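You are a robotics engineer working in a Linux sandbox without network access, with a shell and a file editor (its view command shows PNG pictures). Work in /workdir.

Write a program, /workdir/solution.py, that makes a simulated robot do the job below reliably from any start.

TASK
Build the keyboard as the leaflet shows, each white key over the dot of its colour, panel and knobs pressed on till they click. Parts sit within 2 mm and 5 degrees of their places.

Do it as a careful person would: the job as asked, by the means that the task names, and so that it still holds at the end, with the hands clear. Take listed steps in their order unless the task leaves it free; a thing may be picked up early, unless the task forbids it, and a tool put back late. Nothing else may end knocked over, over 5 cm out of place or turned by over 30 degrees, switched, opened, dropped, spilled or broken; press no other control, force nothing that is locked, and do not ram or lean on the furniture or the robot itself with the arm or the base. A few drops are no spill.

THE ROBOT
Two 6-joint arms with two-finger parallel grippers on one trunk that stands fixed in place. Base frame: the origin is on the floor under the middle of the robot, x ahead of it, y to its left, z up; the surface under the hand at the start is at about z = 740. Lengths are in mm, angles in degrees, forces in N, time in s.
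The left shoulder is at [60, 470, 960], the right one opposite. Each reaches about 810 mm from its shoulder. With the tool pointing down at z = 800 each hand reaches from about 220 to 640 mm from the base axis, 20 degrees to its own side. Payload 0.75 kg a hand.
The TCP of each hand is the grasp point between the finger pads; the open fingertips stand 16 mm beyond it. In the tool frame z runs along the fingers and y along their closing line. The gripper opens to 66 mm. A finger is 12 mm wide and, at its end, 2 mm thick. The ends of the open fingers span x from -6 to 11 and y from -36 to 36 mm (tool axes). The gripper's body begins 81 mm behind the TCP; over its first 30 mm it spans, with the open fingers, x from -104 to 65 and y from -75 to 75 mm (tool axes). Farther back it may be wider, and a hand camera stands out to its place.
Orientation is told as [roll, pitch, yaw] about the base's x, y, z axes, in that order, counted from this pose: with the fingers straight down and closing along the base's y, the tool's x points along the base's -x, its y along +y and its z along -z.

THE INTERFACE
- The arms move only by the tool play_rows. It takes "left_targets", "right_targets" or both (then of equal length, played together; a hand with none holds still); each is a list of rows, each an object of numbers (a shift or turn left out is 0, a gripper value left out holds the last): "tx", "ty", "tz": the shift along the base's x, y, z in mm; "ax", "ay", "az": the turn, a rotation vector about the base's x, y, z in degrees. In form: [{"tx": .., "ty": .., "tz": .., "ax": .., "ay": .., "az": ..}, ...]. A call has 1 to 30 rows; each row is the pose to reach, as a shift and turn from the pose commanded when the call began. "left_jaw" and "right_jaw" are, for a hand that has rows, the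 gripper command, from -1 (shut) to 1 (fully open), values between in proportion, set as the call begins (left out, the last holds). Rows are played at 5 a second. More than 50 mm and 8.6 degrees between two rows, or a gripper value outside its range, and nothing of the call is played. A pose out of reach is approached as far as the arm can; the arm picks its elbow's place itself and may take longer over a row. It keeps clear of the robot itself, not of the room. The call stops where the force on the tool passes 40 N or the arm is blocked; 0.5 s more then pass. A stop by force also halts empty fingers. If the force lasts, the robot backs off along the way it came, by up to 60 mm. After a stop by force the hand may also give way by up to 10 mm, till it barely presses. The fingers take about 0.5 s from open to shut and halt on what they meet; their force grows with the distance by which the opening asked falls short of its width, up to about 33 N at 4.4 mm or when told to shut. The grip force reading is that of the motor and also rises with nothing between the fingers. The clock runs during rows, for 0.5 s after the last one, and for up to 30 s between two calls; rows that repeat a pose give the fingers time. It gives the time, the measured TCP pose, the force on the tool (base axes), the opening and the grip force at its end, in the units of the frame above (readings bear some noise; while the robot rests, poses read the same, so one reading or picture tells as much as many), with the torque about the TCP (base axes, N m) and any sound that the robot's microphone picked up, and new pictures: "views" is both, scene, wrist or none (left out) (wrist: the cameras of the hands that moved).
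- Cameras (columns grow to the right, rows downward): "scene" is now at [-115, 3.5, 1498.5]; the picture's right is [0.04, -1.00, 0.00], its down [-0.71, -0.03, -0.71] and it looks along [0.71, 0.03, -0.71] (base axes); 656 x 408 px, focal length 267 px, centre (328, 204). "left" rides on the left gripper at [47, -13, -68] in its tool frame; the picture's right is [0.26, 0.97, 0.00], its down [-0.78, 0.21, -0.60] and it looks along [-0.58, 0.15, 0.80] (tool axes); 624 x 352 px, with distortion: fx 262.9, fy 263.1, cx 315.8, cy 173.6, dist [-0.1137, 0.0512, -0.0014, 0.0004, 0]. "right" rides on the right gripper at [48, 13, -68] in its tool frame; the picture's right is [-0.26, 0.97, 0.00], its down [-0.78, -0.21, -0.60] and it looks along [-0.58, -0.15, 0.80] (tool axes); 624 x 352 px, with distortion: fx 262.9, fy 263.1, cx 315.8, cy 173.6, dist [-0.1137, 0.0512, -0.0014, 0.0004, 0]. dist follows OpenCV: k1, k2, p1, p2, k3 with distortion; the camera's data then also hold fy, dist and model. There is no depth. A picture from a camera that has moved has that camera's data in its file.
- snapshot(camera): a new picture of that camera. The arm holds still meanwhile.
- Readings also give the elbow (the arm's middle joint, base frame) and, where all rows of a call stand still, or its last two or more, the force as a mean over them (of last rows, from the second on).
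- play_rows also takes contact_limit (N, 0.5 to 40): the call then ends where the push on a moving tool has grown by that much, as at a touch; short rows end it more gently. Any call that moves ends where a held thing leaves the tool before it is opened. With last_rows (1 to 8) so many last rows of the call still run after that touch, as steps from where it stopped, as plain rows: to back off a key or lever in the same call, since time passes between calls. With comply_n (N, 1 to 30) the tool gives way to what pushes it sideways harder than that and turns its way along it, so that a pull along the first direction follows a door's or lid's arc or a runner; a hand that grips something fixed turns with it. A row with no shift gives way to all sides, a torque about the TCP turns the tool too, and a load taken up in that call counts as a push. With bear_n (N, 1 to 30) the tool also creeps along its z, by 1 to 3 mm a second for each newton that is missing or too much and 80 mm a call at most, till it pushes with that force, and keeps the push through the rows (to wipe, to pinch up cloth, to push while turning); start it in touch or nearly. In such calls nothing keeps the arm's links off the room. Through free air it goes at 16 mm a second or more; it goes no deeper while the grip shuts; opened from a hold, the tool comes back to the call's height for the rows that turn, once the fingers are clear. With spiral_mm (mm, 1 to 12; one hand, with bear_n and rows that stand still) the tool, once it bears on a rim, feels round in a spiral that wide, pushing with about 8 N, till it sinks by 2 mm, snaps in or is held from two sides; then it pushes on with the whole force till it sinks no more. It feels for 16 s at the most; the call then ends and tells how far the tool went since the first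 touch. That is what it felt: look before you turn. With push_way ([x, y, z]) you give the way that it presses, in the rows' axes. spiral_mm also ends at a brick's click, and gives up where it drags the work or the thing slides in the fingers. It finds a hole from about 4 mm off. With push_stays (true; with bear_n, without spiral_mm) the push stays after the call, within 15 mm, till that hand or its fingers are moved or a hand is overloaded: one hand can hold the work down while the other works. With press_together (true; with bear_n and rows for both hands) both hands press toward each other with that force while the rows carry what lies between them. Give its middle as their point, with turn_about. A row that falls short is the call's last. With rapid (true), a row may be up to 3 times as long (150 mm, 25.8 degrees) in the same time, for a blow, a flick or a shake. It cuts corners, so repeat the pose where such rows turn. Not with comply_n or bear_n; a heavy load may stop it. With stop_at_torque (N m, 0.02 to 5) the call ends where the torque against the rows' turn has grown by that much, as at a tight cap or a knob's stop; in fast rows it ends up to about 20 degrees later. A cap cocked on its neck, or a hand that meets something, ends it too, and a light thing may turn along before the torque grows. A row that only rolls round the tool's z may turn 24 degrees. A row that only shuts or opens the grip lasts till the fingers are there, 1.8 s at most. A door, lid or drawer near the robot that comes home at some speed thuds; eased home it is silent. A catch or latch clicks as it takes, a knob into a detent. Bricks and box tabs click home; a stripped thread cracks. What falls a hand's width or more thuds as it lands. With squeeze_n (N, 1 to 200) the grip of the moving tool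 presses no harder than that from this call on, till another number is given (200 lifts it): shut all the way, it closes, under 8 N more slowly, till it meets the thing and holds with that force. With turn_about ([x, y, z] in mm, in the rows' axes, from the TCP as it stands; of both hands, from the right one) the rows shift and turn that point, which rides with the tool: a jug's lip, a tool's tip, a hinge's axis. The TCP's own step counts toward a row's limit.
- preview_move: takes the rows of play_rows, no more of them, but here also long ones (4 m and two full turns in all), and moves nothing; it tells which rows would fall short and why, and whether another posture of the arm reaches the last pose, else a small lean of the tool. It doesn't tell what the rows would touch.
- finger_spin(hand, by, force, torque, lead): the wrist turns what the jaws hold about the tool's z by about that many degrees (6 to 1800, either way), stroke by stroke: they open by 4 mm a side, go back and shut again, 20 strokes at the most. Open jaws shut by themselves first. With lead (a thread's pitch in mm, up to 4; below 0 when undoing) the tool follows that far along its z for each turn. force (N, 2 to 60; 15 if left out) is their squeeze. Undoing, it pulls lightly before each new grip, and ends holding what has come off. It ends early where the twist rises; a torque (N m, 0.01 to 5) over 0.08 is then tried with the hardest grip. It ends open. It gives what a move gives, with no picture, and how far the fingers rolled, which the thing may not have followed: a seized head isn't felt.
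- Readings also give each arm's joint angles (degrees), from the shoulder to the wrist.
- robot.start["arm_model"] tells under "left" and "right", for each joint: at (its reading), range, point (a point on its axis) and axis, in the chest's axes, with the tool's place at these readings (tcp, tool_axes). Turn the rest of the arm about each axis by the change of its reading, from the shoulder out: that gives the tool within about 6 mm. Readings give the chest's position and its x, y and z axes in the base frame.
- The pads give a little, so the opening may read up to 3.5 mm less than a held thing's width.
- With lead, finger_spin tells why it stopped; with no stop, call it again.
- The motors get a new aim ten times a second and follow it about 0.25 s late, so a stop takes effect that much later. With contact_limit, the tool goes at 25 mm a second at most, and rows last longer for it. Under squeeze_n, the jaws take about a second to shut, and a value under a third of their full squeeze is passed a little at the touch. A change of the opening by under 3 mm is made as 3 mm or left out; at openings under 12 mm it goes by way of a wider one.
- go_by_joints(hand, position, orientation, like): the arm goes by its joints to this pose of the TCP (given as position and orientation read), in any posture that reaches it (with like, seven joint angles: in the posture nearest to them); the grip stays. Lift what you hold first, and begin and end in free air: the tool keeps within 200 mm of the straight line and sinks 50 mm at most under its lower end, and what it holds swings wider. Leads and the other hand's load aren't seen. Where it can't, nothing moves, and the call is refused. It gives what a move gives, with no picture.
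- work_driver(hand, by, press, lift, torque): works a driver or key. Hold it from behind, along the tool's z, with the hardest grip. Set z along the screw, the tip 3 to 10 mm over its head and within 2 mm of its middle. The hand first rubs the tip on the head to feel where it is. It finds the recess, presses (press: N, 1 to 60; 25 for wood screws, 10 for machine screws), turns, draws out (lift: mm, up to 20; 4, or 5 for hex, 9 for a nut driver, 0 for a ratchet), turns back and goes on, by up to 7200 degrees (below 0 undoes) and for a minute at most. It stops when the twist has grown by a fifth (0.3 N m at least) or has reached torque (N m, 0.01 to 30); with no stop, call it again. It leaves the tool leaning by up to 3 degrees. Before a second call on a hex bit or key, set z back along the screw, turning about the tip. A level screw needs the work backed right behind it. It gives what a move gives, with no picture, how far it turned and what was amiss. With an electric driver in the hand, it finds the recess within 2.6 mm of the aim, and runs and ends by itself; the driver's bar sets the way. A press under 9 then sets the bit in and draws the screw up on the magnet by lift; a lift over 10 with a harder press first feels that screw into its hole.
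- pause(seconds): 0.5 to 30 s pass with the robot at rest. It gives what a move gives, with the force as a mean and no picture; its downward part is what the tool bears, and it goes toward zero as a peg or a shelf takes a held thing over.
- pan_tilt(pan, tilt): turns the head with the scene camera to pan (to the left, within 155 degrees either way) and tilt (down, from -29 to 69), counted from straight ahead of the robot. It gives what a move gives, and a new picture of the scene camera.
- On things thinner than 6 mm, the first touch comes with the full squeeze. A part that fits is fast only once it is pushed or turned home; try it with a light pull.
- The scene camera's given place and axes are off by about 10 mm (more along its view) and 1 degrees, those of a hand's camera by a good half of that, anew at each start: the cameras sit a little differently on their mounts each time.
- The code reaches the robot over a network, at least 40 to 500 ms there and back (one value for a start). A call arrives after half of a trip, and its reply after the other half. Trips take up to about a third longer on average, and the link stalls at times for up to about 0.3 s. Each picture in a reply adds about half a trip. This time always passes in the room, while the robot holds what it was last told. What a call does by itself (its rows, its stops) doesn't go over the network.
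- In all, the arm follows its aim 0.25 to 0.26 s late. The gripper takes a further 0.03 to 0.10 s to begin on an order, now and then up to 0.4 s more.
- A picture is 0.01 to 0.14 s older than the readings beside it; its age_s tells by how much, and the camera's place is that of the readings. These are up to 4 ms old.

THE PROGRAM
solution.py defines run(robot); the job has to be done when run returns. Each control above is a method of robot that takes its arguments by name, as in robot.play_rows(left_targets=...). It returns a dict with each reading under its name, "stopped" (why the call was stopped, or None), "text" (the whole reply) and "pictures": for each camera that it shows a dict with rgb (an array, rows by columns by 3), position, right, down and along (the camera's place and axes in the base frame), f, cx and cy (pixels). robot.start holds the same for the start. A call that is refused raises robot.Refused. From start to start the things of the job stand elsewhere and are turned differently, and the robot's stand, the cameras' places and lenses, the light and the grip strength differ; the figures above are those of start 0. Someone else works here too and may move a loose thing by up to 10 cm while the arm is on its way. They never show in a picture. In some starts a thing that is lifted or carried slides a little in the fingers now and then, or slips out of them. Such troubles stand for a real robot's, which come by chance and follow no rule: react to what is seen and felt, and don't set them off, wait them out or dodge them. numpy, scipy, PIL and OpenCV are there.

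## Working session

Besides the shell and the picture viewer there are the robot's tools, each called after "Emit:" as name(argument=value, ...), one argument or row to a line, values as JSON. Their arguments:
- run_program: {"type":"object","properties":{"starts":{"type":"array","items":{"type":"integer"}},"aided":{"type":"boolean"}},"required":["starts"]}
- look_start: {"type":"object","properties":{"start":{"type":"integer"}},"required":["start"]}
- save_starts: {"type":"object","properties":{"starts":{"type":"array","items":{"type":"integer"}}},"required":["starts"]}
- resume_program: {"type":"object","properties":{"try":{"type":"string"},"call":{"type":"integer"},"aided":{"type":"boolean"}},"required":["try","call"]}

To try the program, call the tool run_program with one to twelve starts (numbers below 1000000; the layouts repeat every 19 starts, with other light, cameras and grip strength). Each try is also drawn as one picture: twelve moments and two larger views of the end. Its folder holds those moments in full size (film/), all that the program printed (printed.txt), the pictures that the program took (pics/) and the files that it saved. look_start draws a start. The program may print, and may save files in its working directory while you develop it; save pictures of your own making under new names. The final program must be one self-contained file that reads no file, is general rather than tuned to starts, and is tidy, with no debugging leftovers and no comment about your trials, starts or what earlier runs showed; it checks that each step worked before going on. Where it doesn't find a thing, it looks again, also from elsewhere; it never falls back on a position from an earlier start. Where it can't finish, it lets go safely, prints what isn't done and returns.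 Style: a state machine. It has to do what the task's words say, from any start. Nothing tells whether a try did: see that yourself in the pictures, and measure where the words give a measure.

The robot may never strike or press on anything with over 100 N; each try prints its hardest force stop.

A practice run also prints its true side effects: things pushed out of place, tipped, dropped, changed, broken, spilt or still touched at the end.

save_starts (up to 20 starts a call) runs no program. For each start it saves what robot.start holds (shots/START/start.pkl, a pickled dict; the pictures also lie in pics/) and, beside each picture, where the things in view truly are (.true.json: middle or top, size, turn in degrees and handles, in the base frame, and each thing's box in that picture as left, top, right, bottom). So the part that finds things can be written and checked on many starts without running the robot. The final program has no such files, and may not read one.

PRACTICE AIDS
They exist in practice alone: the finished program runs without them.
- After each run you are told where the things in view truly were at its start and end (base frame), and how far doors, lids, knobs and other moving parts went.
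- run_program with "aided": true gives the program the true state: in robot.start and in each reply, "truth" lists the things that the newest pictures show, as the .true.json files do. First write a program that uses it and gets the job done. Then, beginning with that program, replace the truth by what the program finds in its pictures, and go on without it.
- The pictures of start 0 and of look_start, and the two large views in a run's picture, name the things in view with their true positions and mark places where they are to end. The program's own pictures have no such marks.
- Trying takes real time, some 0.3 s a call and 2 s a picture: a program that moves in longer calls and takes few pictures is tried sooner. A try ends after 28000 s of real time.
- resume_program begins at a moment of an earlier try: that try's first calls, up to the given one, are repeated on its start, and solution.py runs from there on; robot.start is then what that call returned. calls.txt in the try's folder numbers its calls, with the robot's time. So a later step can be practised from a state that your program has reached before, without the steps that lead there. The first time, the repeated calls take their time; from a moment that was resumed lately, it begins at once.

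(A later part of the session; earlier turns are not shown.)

```bash
cd /workdir; cat src/70_planning.py; cat exp/dev.py exp/sub.py; cat tools/ed.py tools/build.sh
```

```text
# ---------------------------------------------------------------- grips and plans

class Step:
    """One part of the leaflet and its place. Heights count from there.

    From `entry` down the part must be in line with its place; at `meet` its holes meet their pins.
    A part that has to click is pressed with the `forces` in turn.
    """

    def __init__(self, name, shape, place, entry, meet, yaws=(0,), forces=()):
        self.name, self.shape, self.entry, self.meet, self.forces = name, shape, entry, meet, forces
        self.slots = np.array([shift(*place) @ turn('z', yaw) for yaw in yaws])


STEPS = [Step('contact strip', STRIP, (73, 0, 0), 24, 8),
         *[Step(f'{colour} key', key, (20, y, RAIL_Z), 17, PIN_Z - RAIL_Z) for colour, key, y in
           zip(('red', 'orange', 'yellow', 'green', 'teal', 'blue', 'purple', 'pink'), WHITE_KEYS, FRONT_PINS)],
         *[Step(f'black key {k + 1}', BLACK_KEY, (44, y, RAIL_Z), 17, PIN_Z - RAIL_Z) for k, y in enumerate(BLACK_PINS)],
         Step('wheel', WHEEL, (33.7, 122.3, 22.5), 26, 9, (0, 180)),
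         Step('panel', PANEL, (128, 0, DECK_Z), 24, 20.2, forces=(10, 16, 22, 27, 32)),
         *[Step(f'knob {k + 1}', KNOB, (128, y, 35.5), 13.5, 11.8, range(0, 360, 15), (6, 11, 16, 22, 28)) for k, y in enumerate(SHAFTS)]]

PRESS_POINTS = {PANEL: [(2, 30), (2, -30)]}


def seating(shape, pose):
    """How far a part with this pose in its slot's frame is off sideways, and how high its highest end stands."""
    reach = np.array([[-0.4], [0.4]]) * (shape.high - shape.low) * longest(shape) * (shape not in SPIN_AXIS)
    moves = apply(pose, shape.middle + reach) - shape.middle - reach
    return norm(moves[:, :2]).max(), moves[:, 2].max()


# Stretches that can be pinched: their axes, the places along x, their extent in y and z.
STRETCHES = {BLACK_KEY: [(SAME, (4, 16, 28, 38), -5.6, 5.6, 0, 26.8), (SAME, (58,), -5.9, 5.9, 0, 15.8)],
             STRIP: [(turn('z', 90), (-70, -45, -22, 0, 22, 45, 70), -6.9, 6.9, 0, 5.9)],
             PANEL: [(turn('z', 90), (-75, -50, -25, 0, 24, 50, 75), -17.3, 36.7, 0, 7.7)],
             KNOB: [(turn('z', yaw), (0,), -9.6, 9.6, 0, 15.6) for yaw in range(0, 180, 15)],
             WHEEL: [(SAME, (0,), -6.7, 6.7, -19.8, 19.8)],
             **{key: [(SAME, (-22, -8, 4), -11, 11, 0, 15.7),
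                      (SAME, (26, 39, 52, 66, 80), *key.solids[1].corners[[0, 2], 1], 0, 15.7)] for key in WHITE_KEYS}}
# Grips that show the part and its pins to the camera: places, camera sides, least, best and greatest lean.
FITTING = {BLACK_KEY: ((28,), (180,), 12, 30, 42), STRIP: ((-22, 0, 22), (0, 180), -15, 5, 30),
           PANEL: ((-75, -25, 0, 24), (0, 180), -15, 22, 42), KNOB: ((0,), (0, 180), 0, 25, 42),
           WHEEL: ((0,), (0, 180), -30, 22, 42), **{key: ((52,), (180,), 22, 32, 42) for key in WHITE_KEYS}}
LEANS = (-40, -30, -15, 0, 12, 22, 28, 33, 38, 42)
SKEWED = 40.0
GRIP = np.dtype([('pose', float, (4, 4)), ('site', float, (4, 4)), ('width', float), ('opening', float),
                 ('cost', float), ('fitting', float)])
# The greatest turns about the upright and about the part's length, for parts that lie too far off for a square grip.
SKEWS = {STRIP: (25, 28), PANEL: (18, 5), KNOB: (0, 25), WHEEL: (25, 15), **{key: (56, 38) for key in (BLACK_KEY, *WHITE_KEYS)}}
STANDS = {STRIP: Shape([box(-32, 32, y - 5, y + 5, -9, -2) for y in (-60, 60)], step=99),
          PANEL: Shape([box(-44, 24, y - 5, y + 5, -9, -2) for y in (-60, 60)], step=99),
          WHEEL: Shape([box(-16, 16, -15, 15, -22, 5)], step=99)}
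PINS = Shape([box(x - 1.7, x + 1.7, y - 1.7, y + 1.7, 0, PIN_Z) for x, ys in
              ((20, FRONT_PINS), (44, BLACK_PINS), (102, REAR_PINS + BLACK_PINS)) for y in ys], step=99)
HAND = hand_points(0)
HAND_SPREADING = hand_points(1) - HAND
HAND_MARGIN = np.clip((8 - HAND[:, 2]) * 0.09, 0, 8)


def hands(tools, widths, which=slice(None)):
    """The points of the hand at many poses and openings."""
    points = HAND[which] + np.reshape(widths, (-1, 1, 1)) * HAND_SPREADING[which]
    return points @ tools[:, :3, :3].transpose(0, 2, 1) + tools[:, None, :3, 3]


def apart(poses, pose):
    return norm((poses - pose)[:, :3].reshape(-1, 12) * np.tile((50, 50, 50, 1), 3))


def hands_clear(pose, width, grip):
    """Whether a second hand can come to a grip and shut, and the first, which holds at this pose and width, can leave."""
    up = grip['site'][:3, 2]
    pairs = [(pose, width, shift(*back * up) @ grip['pose'], grip['opening']) for back in (0, 12, 30)]
    pairs += [(pose @ shift(z=-back), opening, grip['pose'], grip['width']) for back, opening in ((0, width), (0, width + 12), (20, width + 12))]
    for first, first_width, second, second_width in pairs:
        ones, others = apply(inv(second) @ first, hand_points(first_width)), apply(inv(first) @ second, hand_points(second_width))
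        if min(finger_gap(ones, second_width).min(), finger_gap(others, first_width).min()) < 6:
            return False
        if (cKDTree(ones).query(hand_points(second_width))[0] < 4 + 2.5 * HAND_MARGIN).any():
            return False
    return True


def stretch_grips(shape, index, roll, random=None):
    """Ways to pinch a stretch that lies rolled by some angle: the square ones, or skewed ones drawn at random.

    A grip's site has its y across the pinch and its z toward the hand.
    """
    axes, places, *extent = STRETCHES[shape][index]
    fit_places, fit_sides, least, best, greatest = FITTING[shape]
    corners = apply(turn('x', -roll), box(0, 1, *extent).corners)
    (_, y0, z0), (_, y1, z1) = corners.min(0), corners.max(0)
    full, skewed = min(9.5, z1 - z0 - 0.6), random is not None
    if skewed:
        (most_yaw, most_tilt), beyond = SKEWS[shape], 3 * (shape not in SPIN_AXIS)
        x, side, lean, yaw, tilt, depth = random.uniform((places[0] - beyond, 0, -50, -most_yaw, -most_tilt, min(5, full)),
                                                         (places[-1] + beyond, 360, 50, most_yaw, most_tilt, full),
                                                         (12000 // len(STRETCHES[shape]), 6)).T
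        side = side // 180 * 180
    else:
        x, side, lean, yaw, tilt, depth = np.array(list(itertools.product(places, (0, 180), LEANS, [0], [0], [full]))).T
    fitting = np.isin(x, fit_places) & np.isin(side, fit_sides) & (least <= lean) & (lean <= greatest) & (roll == 0)
    depth = np.where(fitting & (shape in WHITE_KEYS), 5.8 if shape is WHITE_KEYS[-1] else 6.5, depth)
    grips = np.zeros(len(x), GRIP)
    site, pose = np.tile(SAME, (2, len(x), 1, 1))
    site[:, 0, 3], site[:, 1, 3], site[:, 2, 3] = x, (y0 + y1) / 2, z1 - depth / 2
    pose[:, :3, :3] = Rotation.from_euler('XZY', np.c_[tilt, yaw + side, lean + 180], degrees=True).as_matrix()
    pose[:, 2, 3] = 4.85 * np.abs(pose[:, 2, 0]) - depth / 2
    grips['site'] = axes @ turn('x', roll) @ site
    grips['pose'] = grips['site'] @ pose @ shift(*np.negative(TIP))
    grips['width'] = y1 - y0
    slant = 14 * np.abs(pose[:, 0, 1]) + 6 * np.abs(pose[:, 2, 1])
    grips['opening'] = np.minimum((y1 - y0 + slant) / np.abs(pose[:, 1, 1]) + 13, OPEN)
    off_balance = np.abs(x - apply(inv(axes), shape.middle)[0] + 8 * (shape in WHITE_KEYS) + 4 * (shape is BLACK_KEY)) / 45
    grips['cost'] = off_balance + np.abs(lean - 12) / 70 + SKEWED * skewed + np.hypot(yaw, tilt) / 9 + (full - depth) / 2
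    grips['fitting'] = np.where(fitting, off_balance + np.abs(lean - best) / 30, np.inf)
    return grips


def straddling(shape, grips):
    """Those grips whose open fingers are clear of the part."""
    return grips[[shape.depth(hands(grip['pose'][None], grip['opening'] - 2, HAND[:, 2] > -8)).max() < -0.5 for grip in grips]]


@functools.cache
def square_grips(shape, index, roll):
    return straddling(shape, stretch_grips(shape, index, roll))


def upward(shape, pose):
    """The stretches and their rolls that face up in this pose."""
    ways = {(index, roll): (pose @ stretch[0] @ turn('x', roll))[2, 2]
            for index, stretch in enumerate(STRETCHES[shape]) for roll in (0, 90, 180, -90)}
    return [way for way in ways if ways[way] > max(ways.values()) - 0.05]


def grips_from_above(shape, pose):
    return np.concatenate([square_grips(shape, *way) for way in upward(shape, pose)])


class Relief:
    """The heights of all that stands on the table, save one thing, in the case's frame."""

    def __init__(self, bench, but=None):
        self.into = shift(300, 750) @ inv(bench.mat)
        self.heights = np.full((1500, 700), -99, np.float32)
        loose = [thing for thing in bench.things if thing is not but]
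        stands = bench.stands + [(STANDS[thing.shape], thing.pose) for thing in bench.things if thing.on_stand]
        for items, margin in (([(shape, bench.case) for shape in (CASE, PINS, *bench.fitted)], 0),
                              ([(thing.shape, thing.pose) for thing in loose] + stands, 2)):
            layer = np.full_like(self.heights, -99)
            solids = [apply(self.into @ pose, solid.corners) for shape, pose in items for solid in shape.solids]
            for corners in sorted(solids, key=lambda corners: corners[:, 2].max()):
                fill_hull(layer, corners[:, :2], float(corners[:, 2].max() + margin))
            self.heights = np.maximum(self.heights, cv2.dilate(layer, np.ones((2 * margin + 1,) * 2)))
        self.heights[:, 545:] = np.maximum(self.heights[:, 545:], 1.7 * np.arange(155) - 20)

    def room(self, points, floor=-99.0):
        """How far points lie above what is under them."""
        points = apply(self.into, points)
        column, row = (np.clip(np.round(points[..., k]), 0, size).astype(int) for k, size in ((0, 699), (1, 1499)))
        return points[..., 2] - np.maximum(self.heights[row, column], floor)

    def cost(self, arm, tools, widths, floor):
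        """The strain of each pose; infinite where it is out of reach or the hand touches something as it opens or shuts."""
        costs = arm.strain(tools)
        for width in widths:
            index = np.flatnonzero(np.isfinite(costs))
            for part in np.array_split(index, len(index) // 500 + 1):
                room = self.room(hands(tools[part], np.broadcast_to(width, len(tools))[part]), floor)
                costs[part] += np.where(room.min(1) > 0, 0.25 * (HAND_MARGIN - room).max(1).clip(0), np.inf)
        return costs


STAGES = np.array([shift(x, y, MAT_LEVEL) @ turn('z', yaw) for x in range(-90, 190, 22)
                   for y in range(-310, 370, 28) for yaw in range(-180, 180, 15)])
RANDOM_TURNS = np.array([frame((0, 0, 0), axes) for axes in Rotation.random(700, random_state=0).as_matrix()])


class Planner:
    """Finds how a thing gets to its place: at once, by way of a spot on the mat, or through the other hand."""

    def __init__(self, arms, bench, step, thing):
        self.arms, self.bench, self.step, self.thing, self.shape = arms, bench, step, thing, thing.shape
        self.relief = Relief(bench, thing)
        self.upright = grips_from_above(self.shape, SAME)
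        self.spots = self.favourite = self.tool = None

    def placings(self, arm, poses, widths, slots, engaged=3.4):
        """For each grip: the cost of fitting the part with it, the slot, and the lowest height at which it can let go.

        By then the pins must be in by the depth `engaged`.
        """
        best = np.full((len(poses), 3), np.inf)
        for height in np.arange(1.5, max(self.step.meet - engaged, 2), 0.5):
            for k, slot in enumerate(slots):
                tools = self.bench.case @ slot @ shift(z=height) @ poses
                costs = self.relief.cost(arm, tools, (widths, np.minimum(widths + 7, OPEN)), MAT_LEVEL) + height / 10 + 0.3 * (k > 0)
                better = costs < best[:, 0]
                best[better] = np.c_[costs, np.full((len(poses), 2), (k, height))][better]
            if np.isfinite(best[:, 0]).all() or self.shape is KNOB:
                break
        return best

    def placing(self, arm, slots):
        """The same for the part as the arm holds it."""
        return self.placings(arm, inv(arm.load.held)[None], np.array([arm.load.width]), slots, 2.2)[0]

    def shunned(self, arm, grips):
        """What it costs that grips resemble some which have failed."""
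        return sum(1.5 * np.exp(-apart(grips['pose'], pose) / 15) for other, pose in self.bench.failed if other is arm)

    def fitting(self):
        """Each arm with the grips in which it can fit the part, and their costs."""
        found = []
        for arm in self.arms:
            grips = self.upright[np.isfinite(self.upright['fitting'])]
            grips['cost'] = grips['fitting'] + self.placings(arm, grips['pose'], grips['width'], self.step.slots)[:, 0]
            grips['cost'] += self.shunned(arm, grips)
            found.append((arm, grips[np.isfinite(grips['cost'])]))
        return found

    def picks(self, arm, grips):
        """Those grips in which the arm can take the thing where it lies, the cheapest first."""
        floor = min(apply(inv(self.bench.case) @ self.thing.pose, self.shape.corners)[:, 2].min(), MAT_LEVEL) + 0.5
        narrow = grips[grips['opening'] < OPEN]
        narrow['opening'] -= 5
        narrow['cost'] += 0.7
        grips = np.concatenate([grips, narrow])
        tools = self.thing.pose @ grips['pose']
        grips['cost'] += self.relief.cost(arm, tools, (grips['opening'], grips['width']), floor) + self.shunned(arm, grips)
        if self.favourite is not None:
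            grips['cost'] += np.minimum(apart(tools, self.tool) / 40, 1) if arm is self.favourite else 2
        return straddling(self.shape, np.sort(grips[np.isfinite(grips['cost'])], order='cost')[:400])

    def skewed_picks(self):
        picks, random = [np.zeros(0, GRIP)] * 2, np.random.default_rng(0)
        for _ in range(25):
            grips = np.concatenate([stretch_grips(self.shape, *way, random) for way in upward(self.shape, self.thing.pose)])
            picks = [np.concatenate([old, self.picks(arm, grips[np.isfinite(arm.strain(self.thing.pose @ grips['pose']))])])
                     for arm, old in zip(self.arms, picks)]
            if sum(map(len, picks)) > 100:
                break
        return [np.sort(grips, order='cost') for grips in picks]

    def free_spots(self, axes):
        """Poses with these axes in which the part lies on the mat, well clear of everything."""
        rest = resting(self.shape, axes, 0, 0, 0)
        low, high = (f(apply(rest, self.shape.corners), 0) + margin for f, margin in ((np.min, -9), (np.max, 9)))
        outline = np.array([(x, y, 0) for x in np.linspace(low[0], high[0], int((high - low)[0] / 12) + 2)
                            for y in np.linspace(low[1], high[1], int((high - low)[1] / 12) + 2)])
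        points = outline @ STAGES[:, :3, :3].transpose(0, 2, 1) + STAGES[:, None, :3, 3]
        on_mat = ((points[..., :2] > (-122, -350)) & (points[..., :2] < (220, 395))).all((1, 2))
        free = self.relief.room(apply(self.bench.mat, points[on_mat])).min(1) > 0
        return self.bench.mat @ STAGES[on_mat][free] @ rest

    def good_spots(self):
        """Spots from which the upright part can go straight to its place, and the costs of that."""
        if self.spots is None:
            spots = self.free_spots(SAME)[::24 if self.shape is KNOB else 1]
            spots = spots[spots[:, 1, 1] > 0.1] if self.shape is STRIP else spots
            costs = np.full(len(spots), np.inf)
            for arm, grips in self.fitting:
                for grip in np.sort(grips, order='cost')[::len(grips) // 8 + 1]:
                    costs = np.minimum(costs, grip['cost'] + self.relief.cost(
                        arm, spots @ grip['pose'], [grip['opening'] + 6], MAT_LEVEL))
            slot = apply(self.bench.case, self.step.slots[0, :3, 3])
            costs += norm(spots[:, :3, 3] - slot) / 400
            self.spots = spots[np.isfinite(costs)], costs[np.isfinite(costs)]
        return self.spots

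    def staging(self, arm, pose, width, spots, costs):
        """The cost and the spot for laying the part down from this grip."""
        costs = costs + arm.strain(spots @ pose) + np.abs(arm.solve(spots @ pose) - arm.solve(self.thing.pose @ pose)).max(1) / 250
        order = np.argsort(costs)[:min(np.isfinite(costs).sum(), 60)]
        order = order[np.isfinite(self.relief.cost(arm, spots[order] @ pose, [min(width + 12, OPEN)], MAT_LEVEL - 1))]
        return (costs[order[0]], spots[order[0]]) if len(order) else (np.inf, None)

    def hand_over(self, giver, pose, width):
        """The cost, the part's pose and the other hand's grip for passing the part on from this grip."""
        taker, best = self.arms[1 - self.arms.index(giver)], (np.inf, None, None)
        grips = self.upright[(self.upright['pose'][:, :3, 2] @ pose[:3, 2] < 0.3) & (self.upright['cost'] < 1.6)]
        grips = grips[[hands_clear(pose, width, grip) for grip in grips]]
        grips['cost'] += self.shunned(taker, grips)
        poses = np.concatenate([shift(x, y, TRAVEL_Z + 55) @ RANDOM_TURNS @ shift(*-self.shape.middle)
                                for x, y in ((330, -60), (330, 60), (400, 0))])

        def comfort(arm, tools):
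            return arm.strain(tools, 30) + 2 * np.clip(tools[:, 2, 2] + 0.5, 0, None) + np.where(arm.sign * tools[:, 1, 2] > 0.2, 0, np.inf)

        giving = comfort(giver, poses @ pose)
        poses, giving = poses[np.isfinite(giving)], giving[np.isfinite(giving)]
        for grip in np.sort(grips, order='cost')[:12 * bool(len(poses))]:
            costs = giving + comfort(taker, poses @ grip['pose']) + grip['cost']
            k = np.argmin(costs)
            if costs[k] < best[0] and np.isfinite(self.staging(taker, grip['pose'], grip['width'], *self.any_spots(SAME))[0]):
                best = costs[k], poses[k], grip
        return best

    def any_spots(self, axes):
        """All free spots, those in the open and near the middle first."""
        spots = self.free_spots(axes)[::5]
        crowd = [-self.relief.room(apply(spot, np.c_[circle(*self.shape.middle[:2], 70, 16), np.zeros(16)]), MAT_LEVEL).clip(-20, 0).mean()
                 for spot in spots]
        return spots, np.array(crowd) / 5 + np.abs(spots[:, 1, 3]) / 300

    def first_grip(self, favourite=None, tool=None):
        """The cost, the arm and the grip with which to take the thing up. An arm that is at a pose already is favoured."""
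        self.favourite, self.tool, level = favourite, tool, self.thing.pose[2, 2] > 0.7
        offers = []
        if level and self.thing.sure:
            offers = [(picks[0]['cost'], arm, picks[0]) for arm, grips in self.fitting for picks in [self.picks(arm, grips)] if len(picks)]
        direct = min(offers, key=lambda offer: offer[0], default=(np.inf, None, None))
        if direct[0] < 4 + (favourite is not None):
            return direct
        picks = [self.picks(arm, grips_from_above(self.shape, self.thing.pose)) for arm in self.arms]
        ways = [(30, lambda arm, grip: 5 + self.staging(arm, grip['pose'], grip['width'], *self.good_spots())[0])] * int(level)
        ways += [(6, lambda arm, grip: 15 + self.hand_over(arm, grip['pose'], grip['width'])[0])]
        if not any(map(len, picks)):
            picks, ways = self.skewed_picks(), []
        for count, way in ways + [(1, lambda arm, grip: 25)]:
            offers = [(grip['cost'] + way(arm, grip), arm, grip) for arm, grips in zip(self.arms, picks)
                      for grip in [*grips[:count], *grips[count::len(grips) // count + 1]]]
            best = min([direct, *offers], key=lambda offer: offer[0])
            if np.isfinite(best[0]):
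                break
        return best


# ======== development wrapper
import io, time, traceback, types, base64, zlib
NAMES=['red','orange','yellow','green','teal','blue','purple','pink']
KNOWN={'strip':STRIP,'black':BLACK_KEY,'wheel':WHEEL,'panel':PANEL,'knob':KNOB,**dict(zip(NAMES,WHITE_KEYS))}
def nm(shape): return next((k for k,v in KNOWN.items() if v is shape),'?')
REG={**KNOWN,**{'stand'+nm(k):v for k,v in STANDS.items()},**{'step%d'%i:s for i,s in enumerate(STEPS)}}
RID={id(v):k for k,v in REG.items()}
CLS={c.__name__:c for c in list(globals().values()) if isinstance(c,type) and c.__module__==Builder.__module__}
class Pk(pickle.Pickler):
    def persistent_id(self,o):
        if id(o) in RID: return ('reg',RID[id(o)])
        if isinstance(o,Spy): return ('robot',)
        if isinstance(o,types.GeneratorType): return ('none',)
        if isinstance(o,type) and CLS.get(o.__name__) is o: return ('cls',o.__name__)
        if isinstance(o,dict) and 'pictures' in o and 'text' in o: return ('reply',)
        if isinstance(o,Shape) and getattr(o,'_src',None): return ('moved',o._src[0],o._src[1].tolist())
        if isinstance(o,View): return ('none',)
class Up(pickle.Unpickler):
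    def persistent_load(self,p):
        if p[0]=='reg': return REG[p[1]]
        if p[0]=='robot': return self.robot
        if p[0]=='cls': return CLS[p[1]]
        if p[0]=='reply': return self.robot.start
        if p[0]=='moved': return REG[p[1]].moved(np.array(p[2]))
def dumps(o):
    f=io.BytesIO(); Pk(f).dump(o); return f.getvalue()
def loads(b,robot):
    u=Up(io.BytesIO(b)); u.robot=robot; return u.load()
_moved=Shape.moved
def moved(self,pose):
    o=_moved(self,pose); o._src=(RID[id(self)],pose.copy()) if id(self) in RID else None; return o
Shape.moved=moved
def slim(rep):
    s=dict(rep); s['pictures']={c:{k:v for k,v in p.items() if k!='rgb'} for c,p in rep.get('pictures',{}).items()}; return s
class Spy:
    def __init__(self,robot):
        self._r=robot; self.start=robot.start; self.Refused=robot.Refused; self.calls=[('start',{},slim(robot.start))]; self.t=robot.start['t']
    @property
    def n(self): return len(self.calls)-1
    def __getattr__(self,name):
        f=getattr(self._r,name)
        def g(**kw):
            try: rep=f(**kw)
            except self.Refused as e:
                self.calls.append((name,kw,str(e))); raise
            self.calls.append((name,kw,slim(rep))); self.t=rep.get('t',self.t)
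            odd=[l for l in rep['text'].split('\n') if any(w in l.lower() for w in ('sound','click','thud','heard','stopped','short','slid','left the'))]
            if odd: print('   !!',self.n,' | '.join(odd)[:300])
            return rep
        return g
SPY=[None]; VIEWS=[]; STATES=[]
def hook(cls,name,after,before=None):
    f=getattr(cls,name)
    def g(self,*a,**k):
        pre=before(self,*a,**k) if before else None
        r=f(self,*a,**k); after(self,r,pre,*a,**k); return r
    g.__name__=name; setattr(cls,name,g)
def fm(x,p=1): return np.array2string(np.asarray(x,float),precision=p,floatmode='fixed',separator=' ').replace('\n','')
def _v(self,r,pre):
    r.n=SPY[0].n; r.side=self.side; VIEWS.append((r.n,self.side,r.pose,self.tool,self.width))
hook(Arm,'view',_v)
hook(Load,'measure',lambda s,r,pre,view,tool,*a,**k: print('    held',view.n,'share %.2f'%r,'change',fm(untwist(inv(pre@s.site)@s.held@s.site))),lambda s,*a,**k: s.held.copy())
hook(Bench,'fit_case',lambda s,r,pre,view,guess,*a,**k: print('    case',view.n,None if r is None else fm(untwist(inv(guess)@r),2)))
hook(Bench,'measure',lambda s,r,pre,thing,side,above: print('    measure',side.n,above.n,r,nm(thing.shape),fm(untwist(inv(pre)@thing.pose)),'at',fm(untwist(inv(s.case)@thing.pose))),lambda s,thing,*a: thing.pose.copy())
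def listing(b): return ' '.join('%s%s(%.0f,%.0f q%.2f)'%(nm(t.shape),'' if t.sure else '?',*apply(inv(b.case),t.middle)[:2],t.quality) for t in b.things)
hook(Bench,'observe',lambda s,r,pre,view,*a,**k: print('    observe',view.n,view.side,'gone:',[nm(t.shape) for t in pre if not any(o.shape is t.shape and norm(o.middle-t.middle)<8 for o in s.things)],'new:',[(nm(t.shape)+'?'*(not t.sure),round(float(t.quality),2)) for t in s.things if not any(o.shape is t.shape and norm(o.middle-t.middle)<8 for o in pre)]),lambda s,*a,**k:list(s.things))
hook(Bench,'seated',lambda s,r,pre,view,*a,**k: print('    seated',view.n,r,getattr(s,'verdict',None) and '%.2f n%.0f x%.2f'%s.verdict[:3]),lambda s,*a,**k: setattr(s,'verdict',None))
hook(Calibration,'add',lambda s,r,pre,arm,view,fit: print('    cal',view.n,arm.side,'%.2f'%fit.share))
hook(Arm,'press',lambda s,r,pre,tool,force,**k: print('    press',SPY[0].n,force,'F',s.reply[s.side+'_contact_force'],'moved',fm(apply(s.tool,TIP)-apply(tool,TIP),2),'dq',fm(s.joints-s.solve(tool),2),'cmd',fm(s.inverse(s.aim)-s.joints-s.sag(s.joints)-s.trim,2)))
hook(Arm,'grip',lambda s,r,pre,width,*a,**k: print('    grip',SPY[0].n,'%.1f'%width,'->',s.width,s.reply[s.side+'_finger_force']))
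hook(Arm,'sink',lambda s,r,pre,tool,drop=0.0,down=DOWNWARD,*a,**k: print('    sink',SPY[0].n,'drop %.1f lag %.1f'%(drop,r),'miss',fm(apply(s.tool,TIP)-apply(tool,TIP)-np.multiply(down,drop),2),fm(untwist(inv(tool)@s.tool)[3:]),'q',fm(s.joints,0),'F',s.reply[s.side+'_contact_force']))
_seating=seating
def seating(shape,pose):
    r=_seating(shape,pose); print('    seating aside %.2f rise %.2f'%r,fm(untwist(pose),2)); return r
def watch(name):
    f=getattr(Builder,name)
    def g(self):
        STATES.append((name,SPY[0].n,dumps(self)))
        print('%s call %d t=%.0f cpu=%.0f'%(name.upper(),SPY[0].n,SPY[0].t,time.process_time()),self.arm.side,self.steps[0].name if self.steps else '')
        r=f(self)
        if name in ('survey',): print('   ',listing(self.bench))
        if name in ('choose','inspect') and r.__name__ in ('inspect','pick'):
            g_=self.grip; print('    ->',self.arm.side,nm(self.thing.shape),fm(untwist(inv(self.bench.case)@self.thing.pose),0),'cost %.1f fit %.1f'%(g_['cost'],g_['fitting']),'site',fm(g_['site'][:3,3]),'lean %.0f'%np.degrees(np.arccos(-(self.thing.pose@g_['pose'])[2,2])),'open %.0f'%g_['opening'])
        if name in ('next_step',): save()
        return r
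    g.__name__=name; setattr(Builder,name,g)
for _n in 'calibrate survey next_step choose find inspect pick drag relocate carry stage hand_over lost approach peck release press check mend review back_off give_up finish'.split():
    if hasattr(Builder,_n): watch(_n)
def save():
    if type(SPY[0]._r).__name__!='Fake': pickle.dump(dict(calls=SPY[0].calls,views=VIEWS,states=STATES),open('log.pkl','wb'))
def start_key(robot): return round(robot.start['right_position'][0]+robot.start['left_position'][1])
def run(robot):
    spy=SPY[0]=Spy(robot)
    try:
        b=setup(spy) if 'setup' in globals() else None
        (b or Builder(spy)).run()
    except Exception:
        print(traceback.format_exc()); builtins.print('CRASH',traceback.format_exc()[-600:])
    finally:
        print('END call %d t=%.0f cpu=%.0f'%(spy.n,spy.t,time.process_time())); save()
def setup(robot):
    k=start_key(robot); st=CALS[min(CALS,key=lambda c:abs(c-k))][0]
    want={0:('purple','pink','black key 5','panel','knob 1'),13:('strip','panel','knob'),14:('strip','panel','knob 2','knob 3'),17:('panel','knob 1','pink','black key 1'),18:('yellow','wheel','panel','knob 1')}[st]
    b=Builder(robot)
    if want is None: return b
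    _,case,arms=precal(robot); b.arms=arms; b.arm=arms[1]
    b.steps=[s for w in want for s in STEPS if w in s.name]
    def calibrate():
        for a in b.arms: a.park()
        b.bench=Bench(case); return b.survey
    Builder.calibrate=lambda self: calibrate()
    return b
_call=Spy.__getattr__
def _limited(self,name):
    if self.n>LIMIT: raise SystemError('call limit')
    return _call(self,name)
Spy.__getattr__=_limited
LIMIT=190
import os; os.chdir('/workdir')
A,C,F,P,B,V,D,S,K='src/40_arm.py','src/50_calibration.py','src/60_finding.py','src/70_planning.py','src/80_builder.py','src/30_views.py','exp/dev.py','src/20_shapes.py','src/25_parts.py'
def sub(path,old,new,count=1):
    s=open(path).read(); assert s.count(old)>=1,(path,old); open(path,'w').write(s.replace(old,new,count))
def cut(path,start,end,new):
    s=open(path).read(); i=s.index(start); j=s.index(end,i); open(path,'w').write(s[:i]+new+s[j:])
#!/bin/bash
# build.sh [experiment file]: joins src (and an experiment) into solution.py
cd /workdir; cat src/*.py $1 > solution.py; python3 -m py_compile solution.py && wc -l solution.py
```

```bash
cd /workdir; cat tools/force.py; ls runs/018*; grep -h "press" runs/018*/out.txt | cut -c1-230 | head -80
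```

```text
from replay import *
quiet()
rows=[]
for d in sys.argv[1:]:
    R=Run(d)
    for k,(name,n0,blob) in enumerate(R.states):
        if name!='press': continue
        b,_=R.state(n0,'press'); n1=R.states[k+1][1] if k+1<len(R.states) else len(R.calls)-1
        aims={a.side:a.aim.copy() for a in b.arms}; last=None
        for n in range(n0+1,n1+1):
            nme,kw,rep=R.calls[n]; side='right' if 'right_targets' in kw else 'left'; a=b.arms[side=='right']; a.clicks=0
            r=kw[side+'_targets'][-1]; aim=aims[side]; aim=aims[side]=frame(aim[:3,3]+[r['tx'],r['ty'],r['tz']],cv2.Rodrigues(np.radians([r['ax'],r['ay'],r['az']]))[0]@aim[:3,:3])
            q0=a.joints; a.read(rep)
            if rep['stopped']: aims[side]=a.forward(a.joints+a.sag(a.joints)); continue
            q=a.joints; tip=lambda q: apply(a.forward(q),TIP)
            az=turn('z',heading(tip(q)-a.shoulder))[:3,:3]*(1,a.sign,1)
            J=np.array([tip(q+s)-tip(q) for s in .1*np.eye(6)])/np.radians(.1)@az
            dx=np.radians(a.inverse(aim)-q-a.sag(q))@J; F=np.array(rep.get(side+'_mean force',rep[side+'_contact_force']))@az
            rows.append((dx,F,J,(tip(q)-tip(q0))@az,q-q0))
            if F[2]>5 and len(sys.argv)<4: say(d[9:],n,'dx',fm(dx),'F',fm(F),'moved',fm(rows[-1][3]),'dq',fm(q-q0,2))
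dx,F,J,mv,dq=(np.array(x) for x in zip(*rows))
def res(p): return (dx+np.einsum('nja,j,njb,nb->na',J[:,:5],1/np.exp(p)/1000,J[:,:5],F)).ravel()
s=least_squares(res,np.log([100,240,240,40,100.]),loss='soft_l1'); say(np.exp(s.x),res(s.x).reshape(-1,3).std(0),len(dx))
A=np.linalg.lstsq(F,-dx,rcond=None)[0].T; say(A,(F@A.T+dx).std(0))
runs/018_start0:
calls.txt
film
film.png
log.pkl
out.txt
pics
printed.txt
solution.py

runs/018_start13:
calls.txt
film
film.png
log.pkl
out.txt
pics
printed.txt
solution.py

runs/018_start14:
calls.txt
film
film.png
log.pkl
out.txt
pics
printed.txt
solution.py

runs/018_start17:
calls.txt
film
film.png
log.pkl
out.txt
pics
printed.txt
solution.py

runs/018_start18:
calls.txt
film
film.png
log.pkl
out.txt
pics
printed.txt
solution.py
    press 91 10 F [5.0, 5.6, 11.5] moved [-2.27 -1.88 -0.30] dq [ 0.28 -0.45  0.39 -2.34  0.48  0.15] cmd [-0.16  2.36  1.02 -0.61  1.42 -0.32]
    press 92 16 F [2.7, 4.8, 15.2] moved [-3.37 -3.43 -0.21] dq [ 0.38 -0.44 -0.15 -3.86  1.78  0.52] cmd [-0.26  3.24  2.19 -0.50  1.19 -0.70]
    press 93 22 F [6.5, 7.7, 21.0] moved [-4.41 -5.16 -1.48] dq [ 0.57 -0.52  0.02 -4.90  2.12  0.59] cmd [-0.45  4.20  2.62 -0.48  1.95 -0.80]
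    press 94 0 F [-2.3, -1.7, -0.7] moved [1.44 1.38 4.72] dq [ 0.04  0.08 -1.10 -0.46  0.93  0.50] cmd [ 0.09 -0.08  1.10  0.46 -0.93 -0.67]
    press 115 6 F [6.3, 8.8, 6.2] moved [-0.37 -0.55 -0.31] dq [ 0.39 -0.18 -0.10 -2.03  0.01 -0.07] cmd [-0.26  1.45  1.04 -1.04  0.78 -0.10]
    press 116 11 F [6.3, 10.0, 11.1] moved [ 0.06 -1.29 -0.33] dq [ 0.65 -0.12 -0.58 -3.74  0.35  0.23] cmd [-0.52  2.12  2.01 -1.52  1.01 -0.41]
    press 117 16 F [10.0, 13.7, 14.1] moved [-0.47 -2.92 -1.01] dq [ 0.92 -0.50  0.08 -5.05  0.06  0.67] cmd [-0.79  3.21  1.83 -1.84  1.98 -0.86]
    press 119 0 F [0.4, 0.1, -0.8] moved [-0.11  0.22  1.81] dq [ 0.20 -0.06 -0.36 -0.83  0.43  0.70] cmd [-0.07  0.06  0.36  0.83 -0.43 -0.87]
    press 128 6 F [1.6, 2.3, 7.1] moved [-1.29 -1.60 -0.39] dq [ 0.13 -0.18  0.12 -1.05  0.47 -0.17] cmd [ 0.00  1.45  0.84 -0.68  0.66 -0.00]
    press 129 11 F [1.0, 2.7, 12.8] moved [-2.09 -2.51 -0.49] dq [ 0.24 -0.14 -0.21 -1.93  1.20 -0.15] cmd [-0.11  2.14  1.68 -1.04  0.71 -0.02]
    press 130 16 F [3.4, 4.4, 18.2] moved [-3.74 -5.86 -1.99] dq [ 0.32 -0.23 -0.18 -3.09  2.17  0.25] cmd [-0.19  2.94  2.15 -0.88  0.51 -0.44]
    press 131 22 F [5.6, 6.6, 15.1] moved [ -8.85 -12.88 -17.48] dq [ 0.44  0.59  0.52 -4.32  2.89  0.34] cmd [-0.31  2.97  2.01 -0.39  0.60 -0.55]
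    press 132 28 F [4.6, 7.7, 26.0] moved [-4.57 -5.45 -0.27] dq [ 0.67 -0.37 -0.00 -3.50  2.12  0.16] cmd [-0.54  4.71  3.02 -0.96  1.80 -0.39]
    press 133 0 F [-5.0, -3.9, -0.1] moved [1.26 0.73 1.67] dq [ 0.05  0.05 -0.38 -0.25  0.08  0.15] cmd [ 0.08 -0.05  0.38  0.25 -0.08 -0.32]
    press 138 6 F [0.0, 0.7, 6.9] moved [-0.80 -1.00 -0.29] dq [ 0.14  0.02 -0.29 -1.13  0.67 -0.21] cmd [-0.01  1.26  1.26 -0.58  0.46  0.03]
    press 139 11 F [9.0, 8.1, 11.7] moved [-1.54 -1.79 -0.52] dq [ 0.37 -0.06 -0.35 -2.41  1.01  0.06] cmd [-0.25  2.06  1.82 -0.52  0.92 -0.23]
    press 140 16 F [6.0, 7.1, 15.9] moved [-3.59 -3.94 -0.81] dq [ 0.53 -0.44  0.19 -3.28  1.38  0.34] cmd [-0.40  3.16  1.79 -0.53  1.35 -0.54]
    press 141 22 F [10.6, 10.3, 21.3] moved [-5.13 -7.49 -3.19] dq [ 0.40 -0.30  0.07 -3.36  2.52  0.26] cmd [-0.28  3.88  2.48 -1.00  1.12 -0.47]
    press 143 0 F [-0.9, -1.1, -0.7] moved [0.46 0.80 1.66] dq [ 0.12 -0.02 -0.28 -0.36  0.14  0.46] cmd [ 0.01  0.02  0.28  0.36 -0.14 -0.63]
    press 148 6 F [0.7, 2.0, 7.2] moved [-0.45 -1.08 -0.23] dq [ 0.17 -0.08 -0.07 -1.26  0.33  0.04] cmd [-0.04  1.35  1.03 -0.42  0.81 -0.22]
    press 149 11 F [5.7, 7.1, 10.7] moved [-2.28 -2.60 -0.48] dq [ 0.25 -0.23 -0.02 -1.95  1.07 -0.24] cmd [-0.13  2.23  1.50 -0.90  0.88  0.06]
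    press 150 16 F [10.0, 9.7, 14.5] moved [-3.01 -4.19 -0.79] dq [ 0.39 -0.47  0.36 -2.83  1.11 -0.08] cmd [-0.27  3.19  1.61 -0.95  1.63 -0.11]
    press 151 22 F [0.5, 2.1, 19.9] moved [-4.90 -9.35 -4.33] dq [ 0.31 -0.33  0.24 -3.67  2.57  0.21] cmd [-0.19  3.90  2.32 -0.77  1.08 -0.42]
    press 152 28 F [5.2, 8.6, 20.4] moved [ -8.40 -10.75 -14.34] dq [ 0.48  0.75 -0.15 -3.64  3.32  0.10] cmd [-0.35  3.64  3.25 -0.79  1.01 -0.34]
    press 153 0 F [-4.5, -2.6, -1.7] moved [1.42 1.46 2.88] dq [ 0.01  0.04 -0.55  0.03  0.17 -0.11] cmd [ 0.12 -0.04  0.55 -0.03 -0.17 -0.06]
    press 173 6 F [2.9, 3.9, 2.4] moved [-1.42 -1.44 -2.07] dq [ 0.37 -0.05  0.06 -1.72  0.21  0.06] cmd [-0.25  1.27  0.84 -0.79  0.50 -0.23]
    press 174 11 F [2.0, 6.2, 5.9] moved [-2.58 -3.50 -5.33] dq [ 0.53 -0.06  0.47 -2.65  0.11 -0.20] cmd [-0.40  1.96  0.88 -1.59  1.04  0.02]
    press 175 16 F [14.5, 13.7, 13.1] moved [-0.47 -2.11 -1.58] dq [ 0.84 -0.10 -0.19 -3.71  0.23  0.46] cmd [-0.71  2.67  1.98 -1.76  1.37 -0.65]
    press 176 22 F [9.0, 12.5, 15.7] moved [-0.43 -1.90 -0.63] dq [ 0.94 -0.21 -0.04 -3.92  0.15  0.40] cmd [-0.82  3.59  2.38 -2.30  2.07 -0.61]
    press 177 28 F [15.6, 15.4, 19.5] moved [-0.81 -4.53 -2.97] dq [ 0.91 -0.11  0.21 -4.36  0.32  0.48] cmd [-0.78  4.30  2.66 -1.78  2.55 -0.73]
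    press 178 0 F [-7.2, -5.7, -4.9] moved [0.79 1.12 0.66] dq [ 0.13  0.52 -1.22 -0.36  0.91  0.46] cmd [ 0.00 -0.51  1.22  0.36 -0.91 -0.63]
    press 184 6 F [-6.0, -3.0, 4.7] moved [-0.88 -1.33  0.03] dq [ 0.18 -0.04 -0.23 -1.22  0.65 -0.19] cmd [-0.05  1.26  1.15 -0.43  0.30  0.02]
    press 185 11 F [0.3, 2.3, 10.0] moved [-1.56 -1.73  0.09] dq [ 0.37 -0.03 -0.44 -2.08  1.10 -0.17] cmd [-0.25  1.93  1.84 -0.69  0.50 -0.01]
    press 186 16 F [2.6, 5.4, 13.4] moved [-2.58 -3.88 -1.43] dq [ 0.35  0.02 -0.39 -2.41  1.58 -0.21] cmd [-0.22  2.58  2.26 -1.17  0.63  0.02]
    press 187 0 F [-5.2, -2.5, -0.2] moved [1.20 2.07 3.06] dq [ 0.06  0.10 -0.71  0.08  0.33 -0.05] cmd [ 0.07 -0.10  0.71 -0.08 -0.33 -0.12]
    press 51 10 F [8.2, 7.8, 9.5] moved [-1.14 -1.11 -0.03] dq [ 0.32 -0.15  0.01 -1.55  0.41 -0.01] cmd [-0.19  1.97  1.31 -0.84  1.14 -0.15]
    press 52 16 F [9.0, 9.5, 14.3] moved [-2.45 -2.36 -0.45] dq [ 0.51 -0.32  0.25 -2.48  0.66 -0.22] cmd [-0.38  2.99  1.64 -0.96  1.70  0.05]
    press 53 22 F [14.2, 15.1, 20.2] moved [-2.90 -2.93 -0.32] dq [ 0.57 -0.31  0.14 -2.74  1.03  0.06] cmd [-0.44  3.81  2.32 -1.20  2.13 -0.24]
    press 54 27 F [16.1, 15.4, 20.4] moved [-4.77 -4.74 -1.05] dq [ 0.65 -0.38  0.28 -3.05  1.66  0.17] cmd [-0.52  4.57  2.64 -0.75  2.10 -0.37]
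    press 55 0 F [-3.2, -2.2, -1.7] moved [-0.24 -0.09  0.49] dq [ 0.01 -0.03 -0.06 -0.02  0.18 -0.09] cmd [ 0.12  0.03  0.06  0.02 -0.18 -0.08]
    press 75 6 F [2.7, 3.1, 3.3] moved [-0.94 -1.03 -1.26] dq [ 0.19  0.03 -0.11 -1.19  0.43  0.11] cmd [-0.06  1.23  1.06 -0.37  0.68 -0.28]
    press 76 11 F [10.8, 10.9, 7.3] moved [-0.75 -0.94 -0.17] dq [ 0.22 -0.06 -0.12 -1.33  0.43 -0.29] cmd [-0.09  2.05  1.56 -1.29  1.44  0.12]
    press 77 16 F [9.9, 10.5, 11.2] moved [-2.17 -4.29 -1.37] dq [ 0.27 -0.27  0.16 -2.40  1.11 -0.22] cmd [-0.14  2.98  1.78 -1.13  1.54  0.05]
    press 78 22 F [10.6, 10.7, 13.4] moved [-3.31 -5.48 -2.51] dq [ 0.35 -0.17  0.00 -2.79  1.73  0.10] cmd [-0.22  3.72  2.52 -1.43  1.78 -0.28]
    press 79 0 F [-11.9, -10.4, -4.8] moved [-0.92  0.09  1.02] dq [-0.00  0.35 -1.16 -0.02  1.59 -0.26] cmd [ 0.13 -0.35  1.16  0.02 -1.59  0.09]
    press 108 10 F [3.4, -4.2, 8.9] moved [-1.69  1.56  0.03] dq [ 0.30 -0.05 -0.27 -1.48  1.01  0.12] cmd [-0.17  1.88  1.60 -0.29  0.63 -0.29]
    press 109 16 F [7.7, -8.9, 13.1] moved [-1.67  2.60 -0.58] dq [ 0.28 -0.08 -0.13 -1.62  1.04 -0.15] cmd [-0.16  2.76  2.03 -0.85  1.43 -0.03]
    press 110 22 F [4.3, -7.5, 18.9] moved [-3.29  4.14 -0.56] dq [ 0.47 -0.11 -0.31 -2.36  1.94  0.34] cmd [-0.34  3.63  2.78 -0.53  1.31 -0.54]
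    press 111 27 F [12.1, -14.5, 23.3] moved [-3.23  4.50 -0.25] dq [ 0.38 -0.21 -0.07 -1.96  1.78  0.04] cmd [-0.26  4.41  2.99 -0.71  1.98 -0.26]
    press 112 32 F [15.6, -18.2, 26.9] moved [-3.82  4.22 -0.51] dq [ 0.32 -0.09 -0.22 -1.39  1.97 -0.07] cmd [-0.19  4.95  3.58 -0.85  2.21 -0.17]
    press 113 0 F [-5.1, 5.1, -0.4] moved [-1.12 -2.54  3.95] dq [ 0.36 -0.03 -0.72 -0.49  0.74  0.76] cmd [-0.23  0.03  0.72  0.38 -0.74 -0.93]
    press 118 10 F [8.6, -11.4, 9.5] moved [-1.23  1.60 -0.45] dq [ 0.01 -0.17  0.07 -0.66  0.70 -0.87] cmd [ 0.12  2.09  1.35 -1.33  1.48  0.69]
    press 119 16 F [12.8, -13.6, 14.9] moved [-3.64  3.52 -0.02] dq [ 0.21 -0.55  0.24 -2.29  1.69 -0.30] cmd [-0.09  3.38  1.82 -0.80  1.66  0.12]
    press 120 22 F [15.0, -16.9, 20.0] moved [-3.85  4.52 -0.45] dq [ 0.34 -0.55  0.14 -3.19  2.04 -0.03] cmd [-0.21  4.26  2.54 -0.77  2.43 -0.17]
    press 121 27 F [15.2, -18.9, 25.0] moved [-5.36  6.77 -1.49] dq [ 0.42 -0.61  0.16 -3.66  2.90  0.48] cmd [-0.30  5.04  3.02 -0.57  2.46 -0.71]
    press 122 0 F [3.2, -3.1, 0.3] moved [-0.55 -0.06  1.22] dq [-0.02 -0.28  0.40  0.38 -0.24 -0.49] cmd [ 0.15  0.28 -0.40 -0.38  0.24  0.32]
    press 152 6 F [4.0, 7.1, 6.6] moved [-0.11 -0.19 -0.20] dq [ 0.22 -0.04 -0.07 -1.04  0.02 -0.18] cmd [-0.09  1.31  1.01 -1.21  0.92  0.01]
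    press 153 11 F [17.5, 20.6, 8.7] moved [-0.40 -0.91 -0.20] dq [ 0.45 -0.19 -0.00 -2.21  0.10 -0.32] cmd [-0.32  2.18  1.43 -1.66  1.51  0.15]
    press 154 16 F [10.4, 17.4, 12.3] moved [-0.66 -2.39 -0.54] dq [ 0.64 -0.26 -0.03 -3.40  0.46  0.28] cmd [-0.51  2.97  1.95 -1.69  1.85 -0.45]
    press 155 22 F [20.0, 24.4, 16.3] moved [-1.57 -7.35 -4.60] dq [ 0.66 -0.17  0.18 -4.57  1.32  0.84] cmd [-0.53  3.74  2.33 -1.37  1.85 -1.04]
    press 156 0 F [-11.9, -10.4, -4.7] moved [-1.00 -1.25  1.50] dq [ 0.01 -0.10 -0.27 -0.26  0.91  0.29] cmd [ 0.12  0.10  0.28  0.26 -0.91 -0.46]
```

```bash
cd /workdir; cat exp/pre.py; cat tools/brief.py
```

```text
import pickle, builtins
np.set_printoptions(linewidth=200,suppress=True,precision=2)
def print(*a):
    with open('out.txt','a') as f: builtins.print(*a,file=f)
import sys,re
# brief.py run [from call] [to call]: compact log
t=open('/workdir/runs/%s/out.txt'%sys.argv[1]).read().split('\n'); lo=int(sys.argv[2]) if len(sys.argv)>2 else 0; hi=int(sys.argv[3]) if len(sys.argv)>3 else 10**9
full=len(sys.argv)>2; n=0; line=''
for l in t:
    m=re.match(r'([A-Z_]+) call (\d+) t=(\d+)',l)
    if m: n=int(m[2])
    if not lo<=n<=hi: continue
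    if full:
        l=re.sub(r' +',' ',l).replace('[ ','[').replace(' call ',' ').replace('. ',' ').replace('.]',']'); l=re.sub(r' cpu=\d+','',l)
        if l.startswith(' grip') and 'v' not in sys.argv[-1]: l=' g '+l.split()[4]
        print(l[:200]); continue
    if m:
        if m[1]=='NEXT_STEP': print(line); line='%s t=%s %s:'%(m[2],m[3],' '.join(l.split()[6:]))
        else: line+=' '+{'CHOOSE':'c','INSPECT':'i','PICK':'p'+(l.split()+['?']*3)[5][0].upper(),'CARRY':'','APPROACH':'a','PECK':'k','RELEASE':'r','CHECK':'ch'}.get(m[1],m[1]+'@'+m[2])
    elif 'seating' in l: line+='(%.1f,%.1f)'%(float(l.split()[2]),float(l.split()[4]))
    elif '!!' in l: line+=' <'+l.strip()[3:70]+'>'
    elif l and l[0]!=' ' and 'in its place' not in l: line+=' ['+l[:90]+']'
print(re.sub(' +',' ',line))
```

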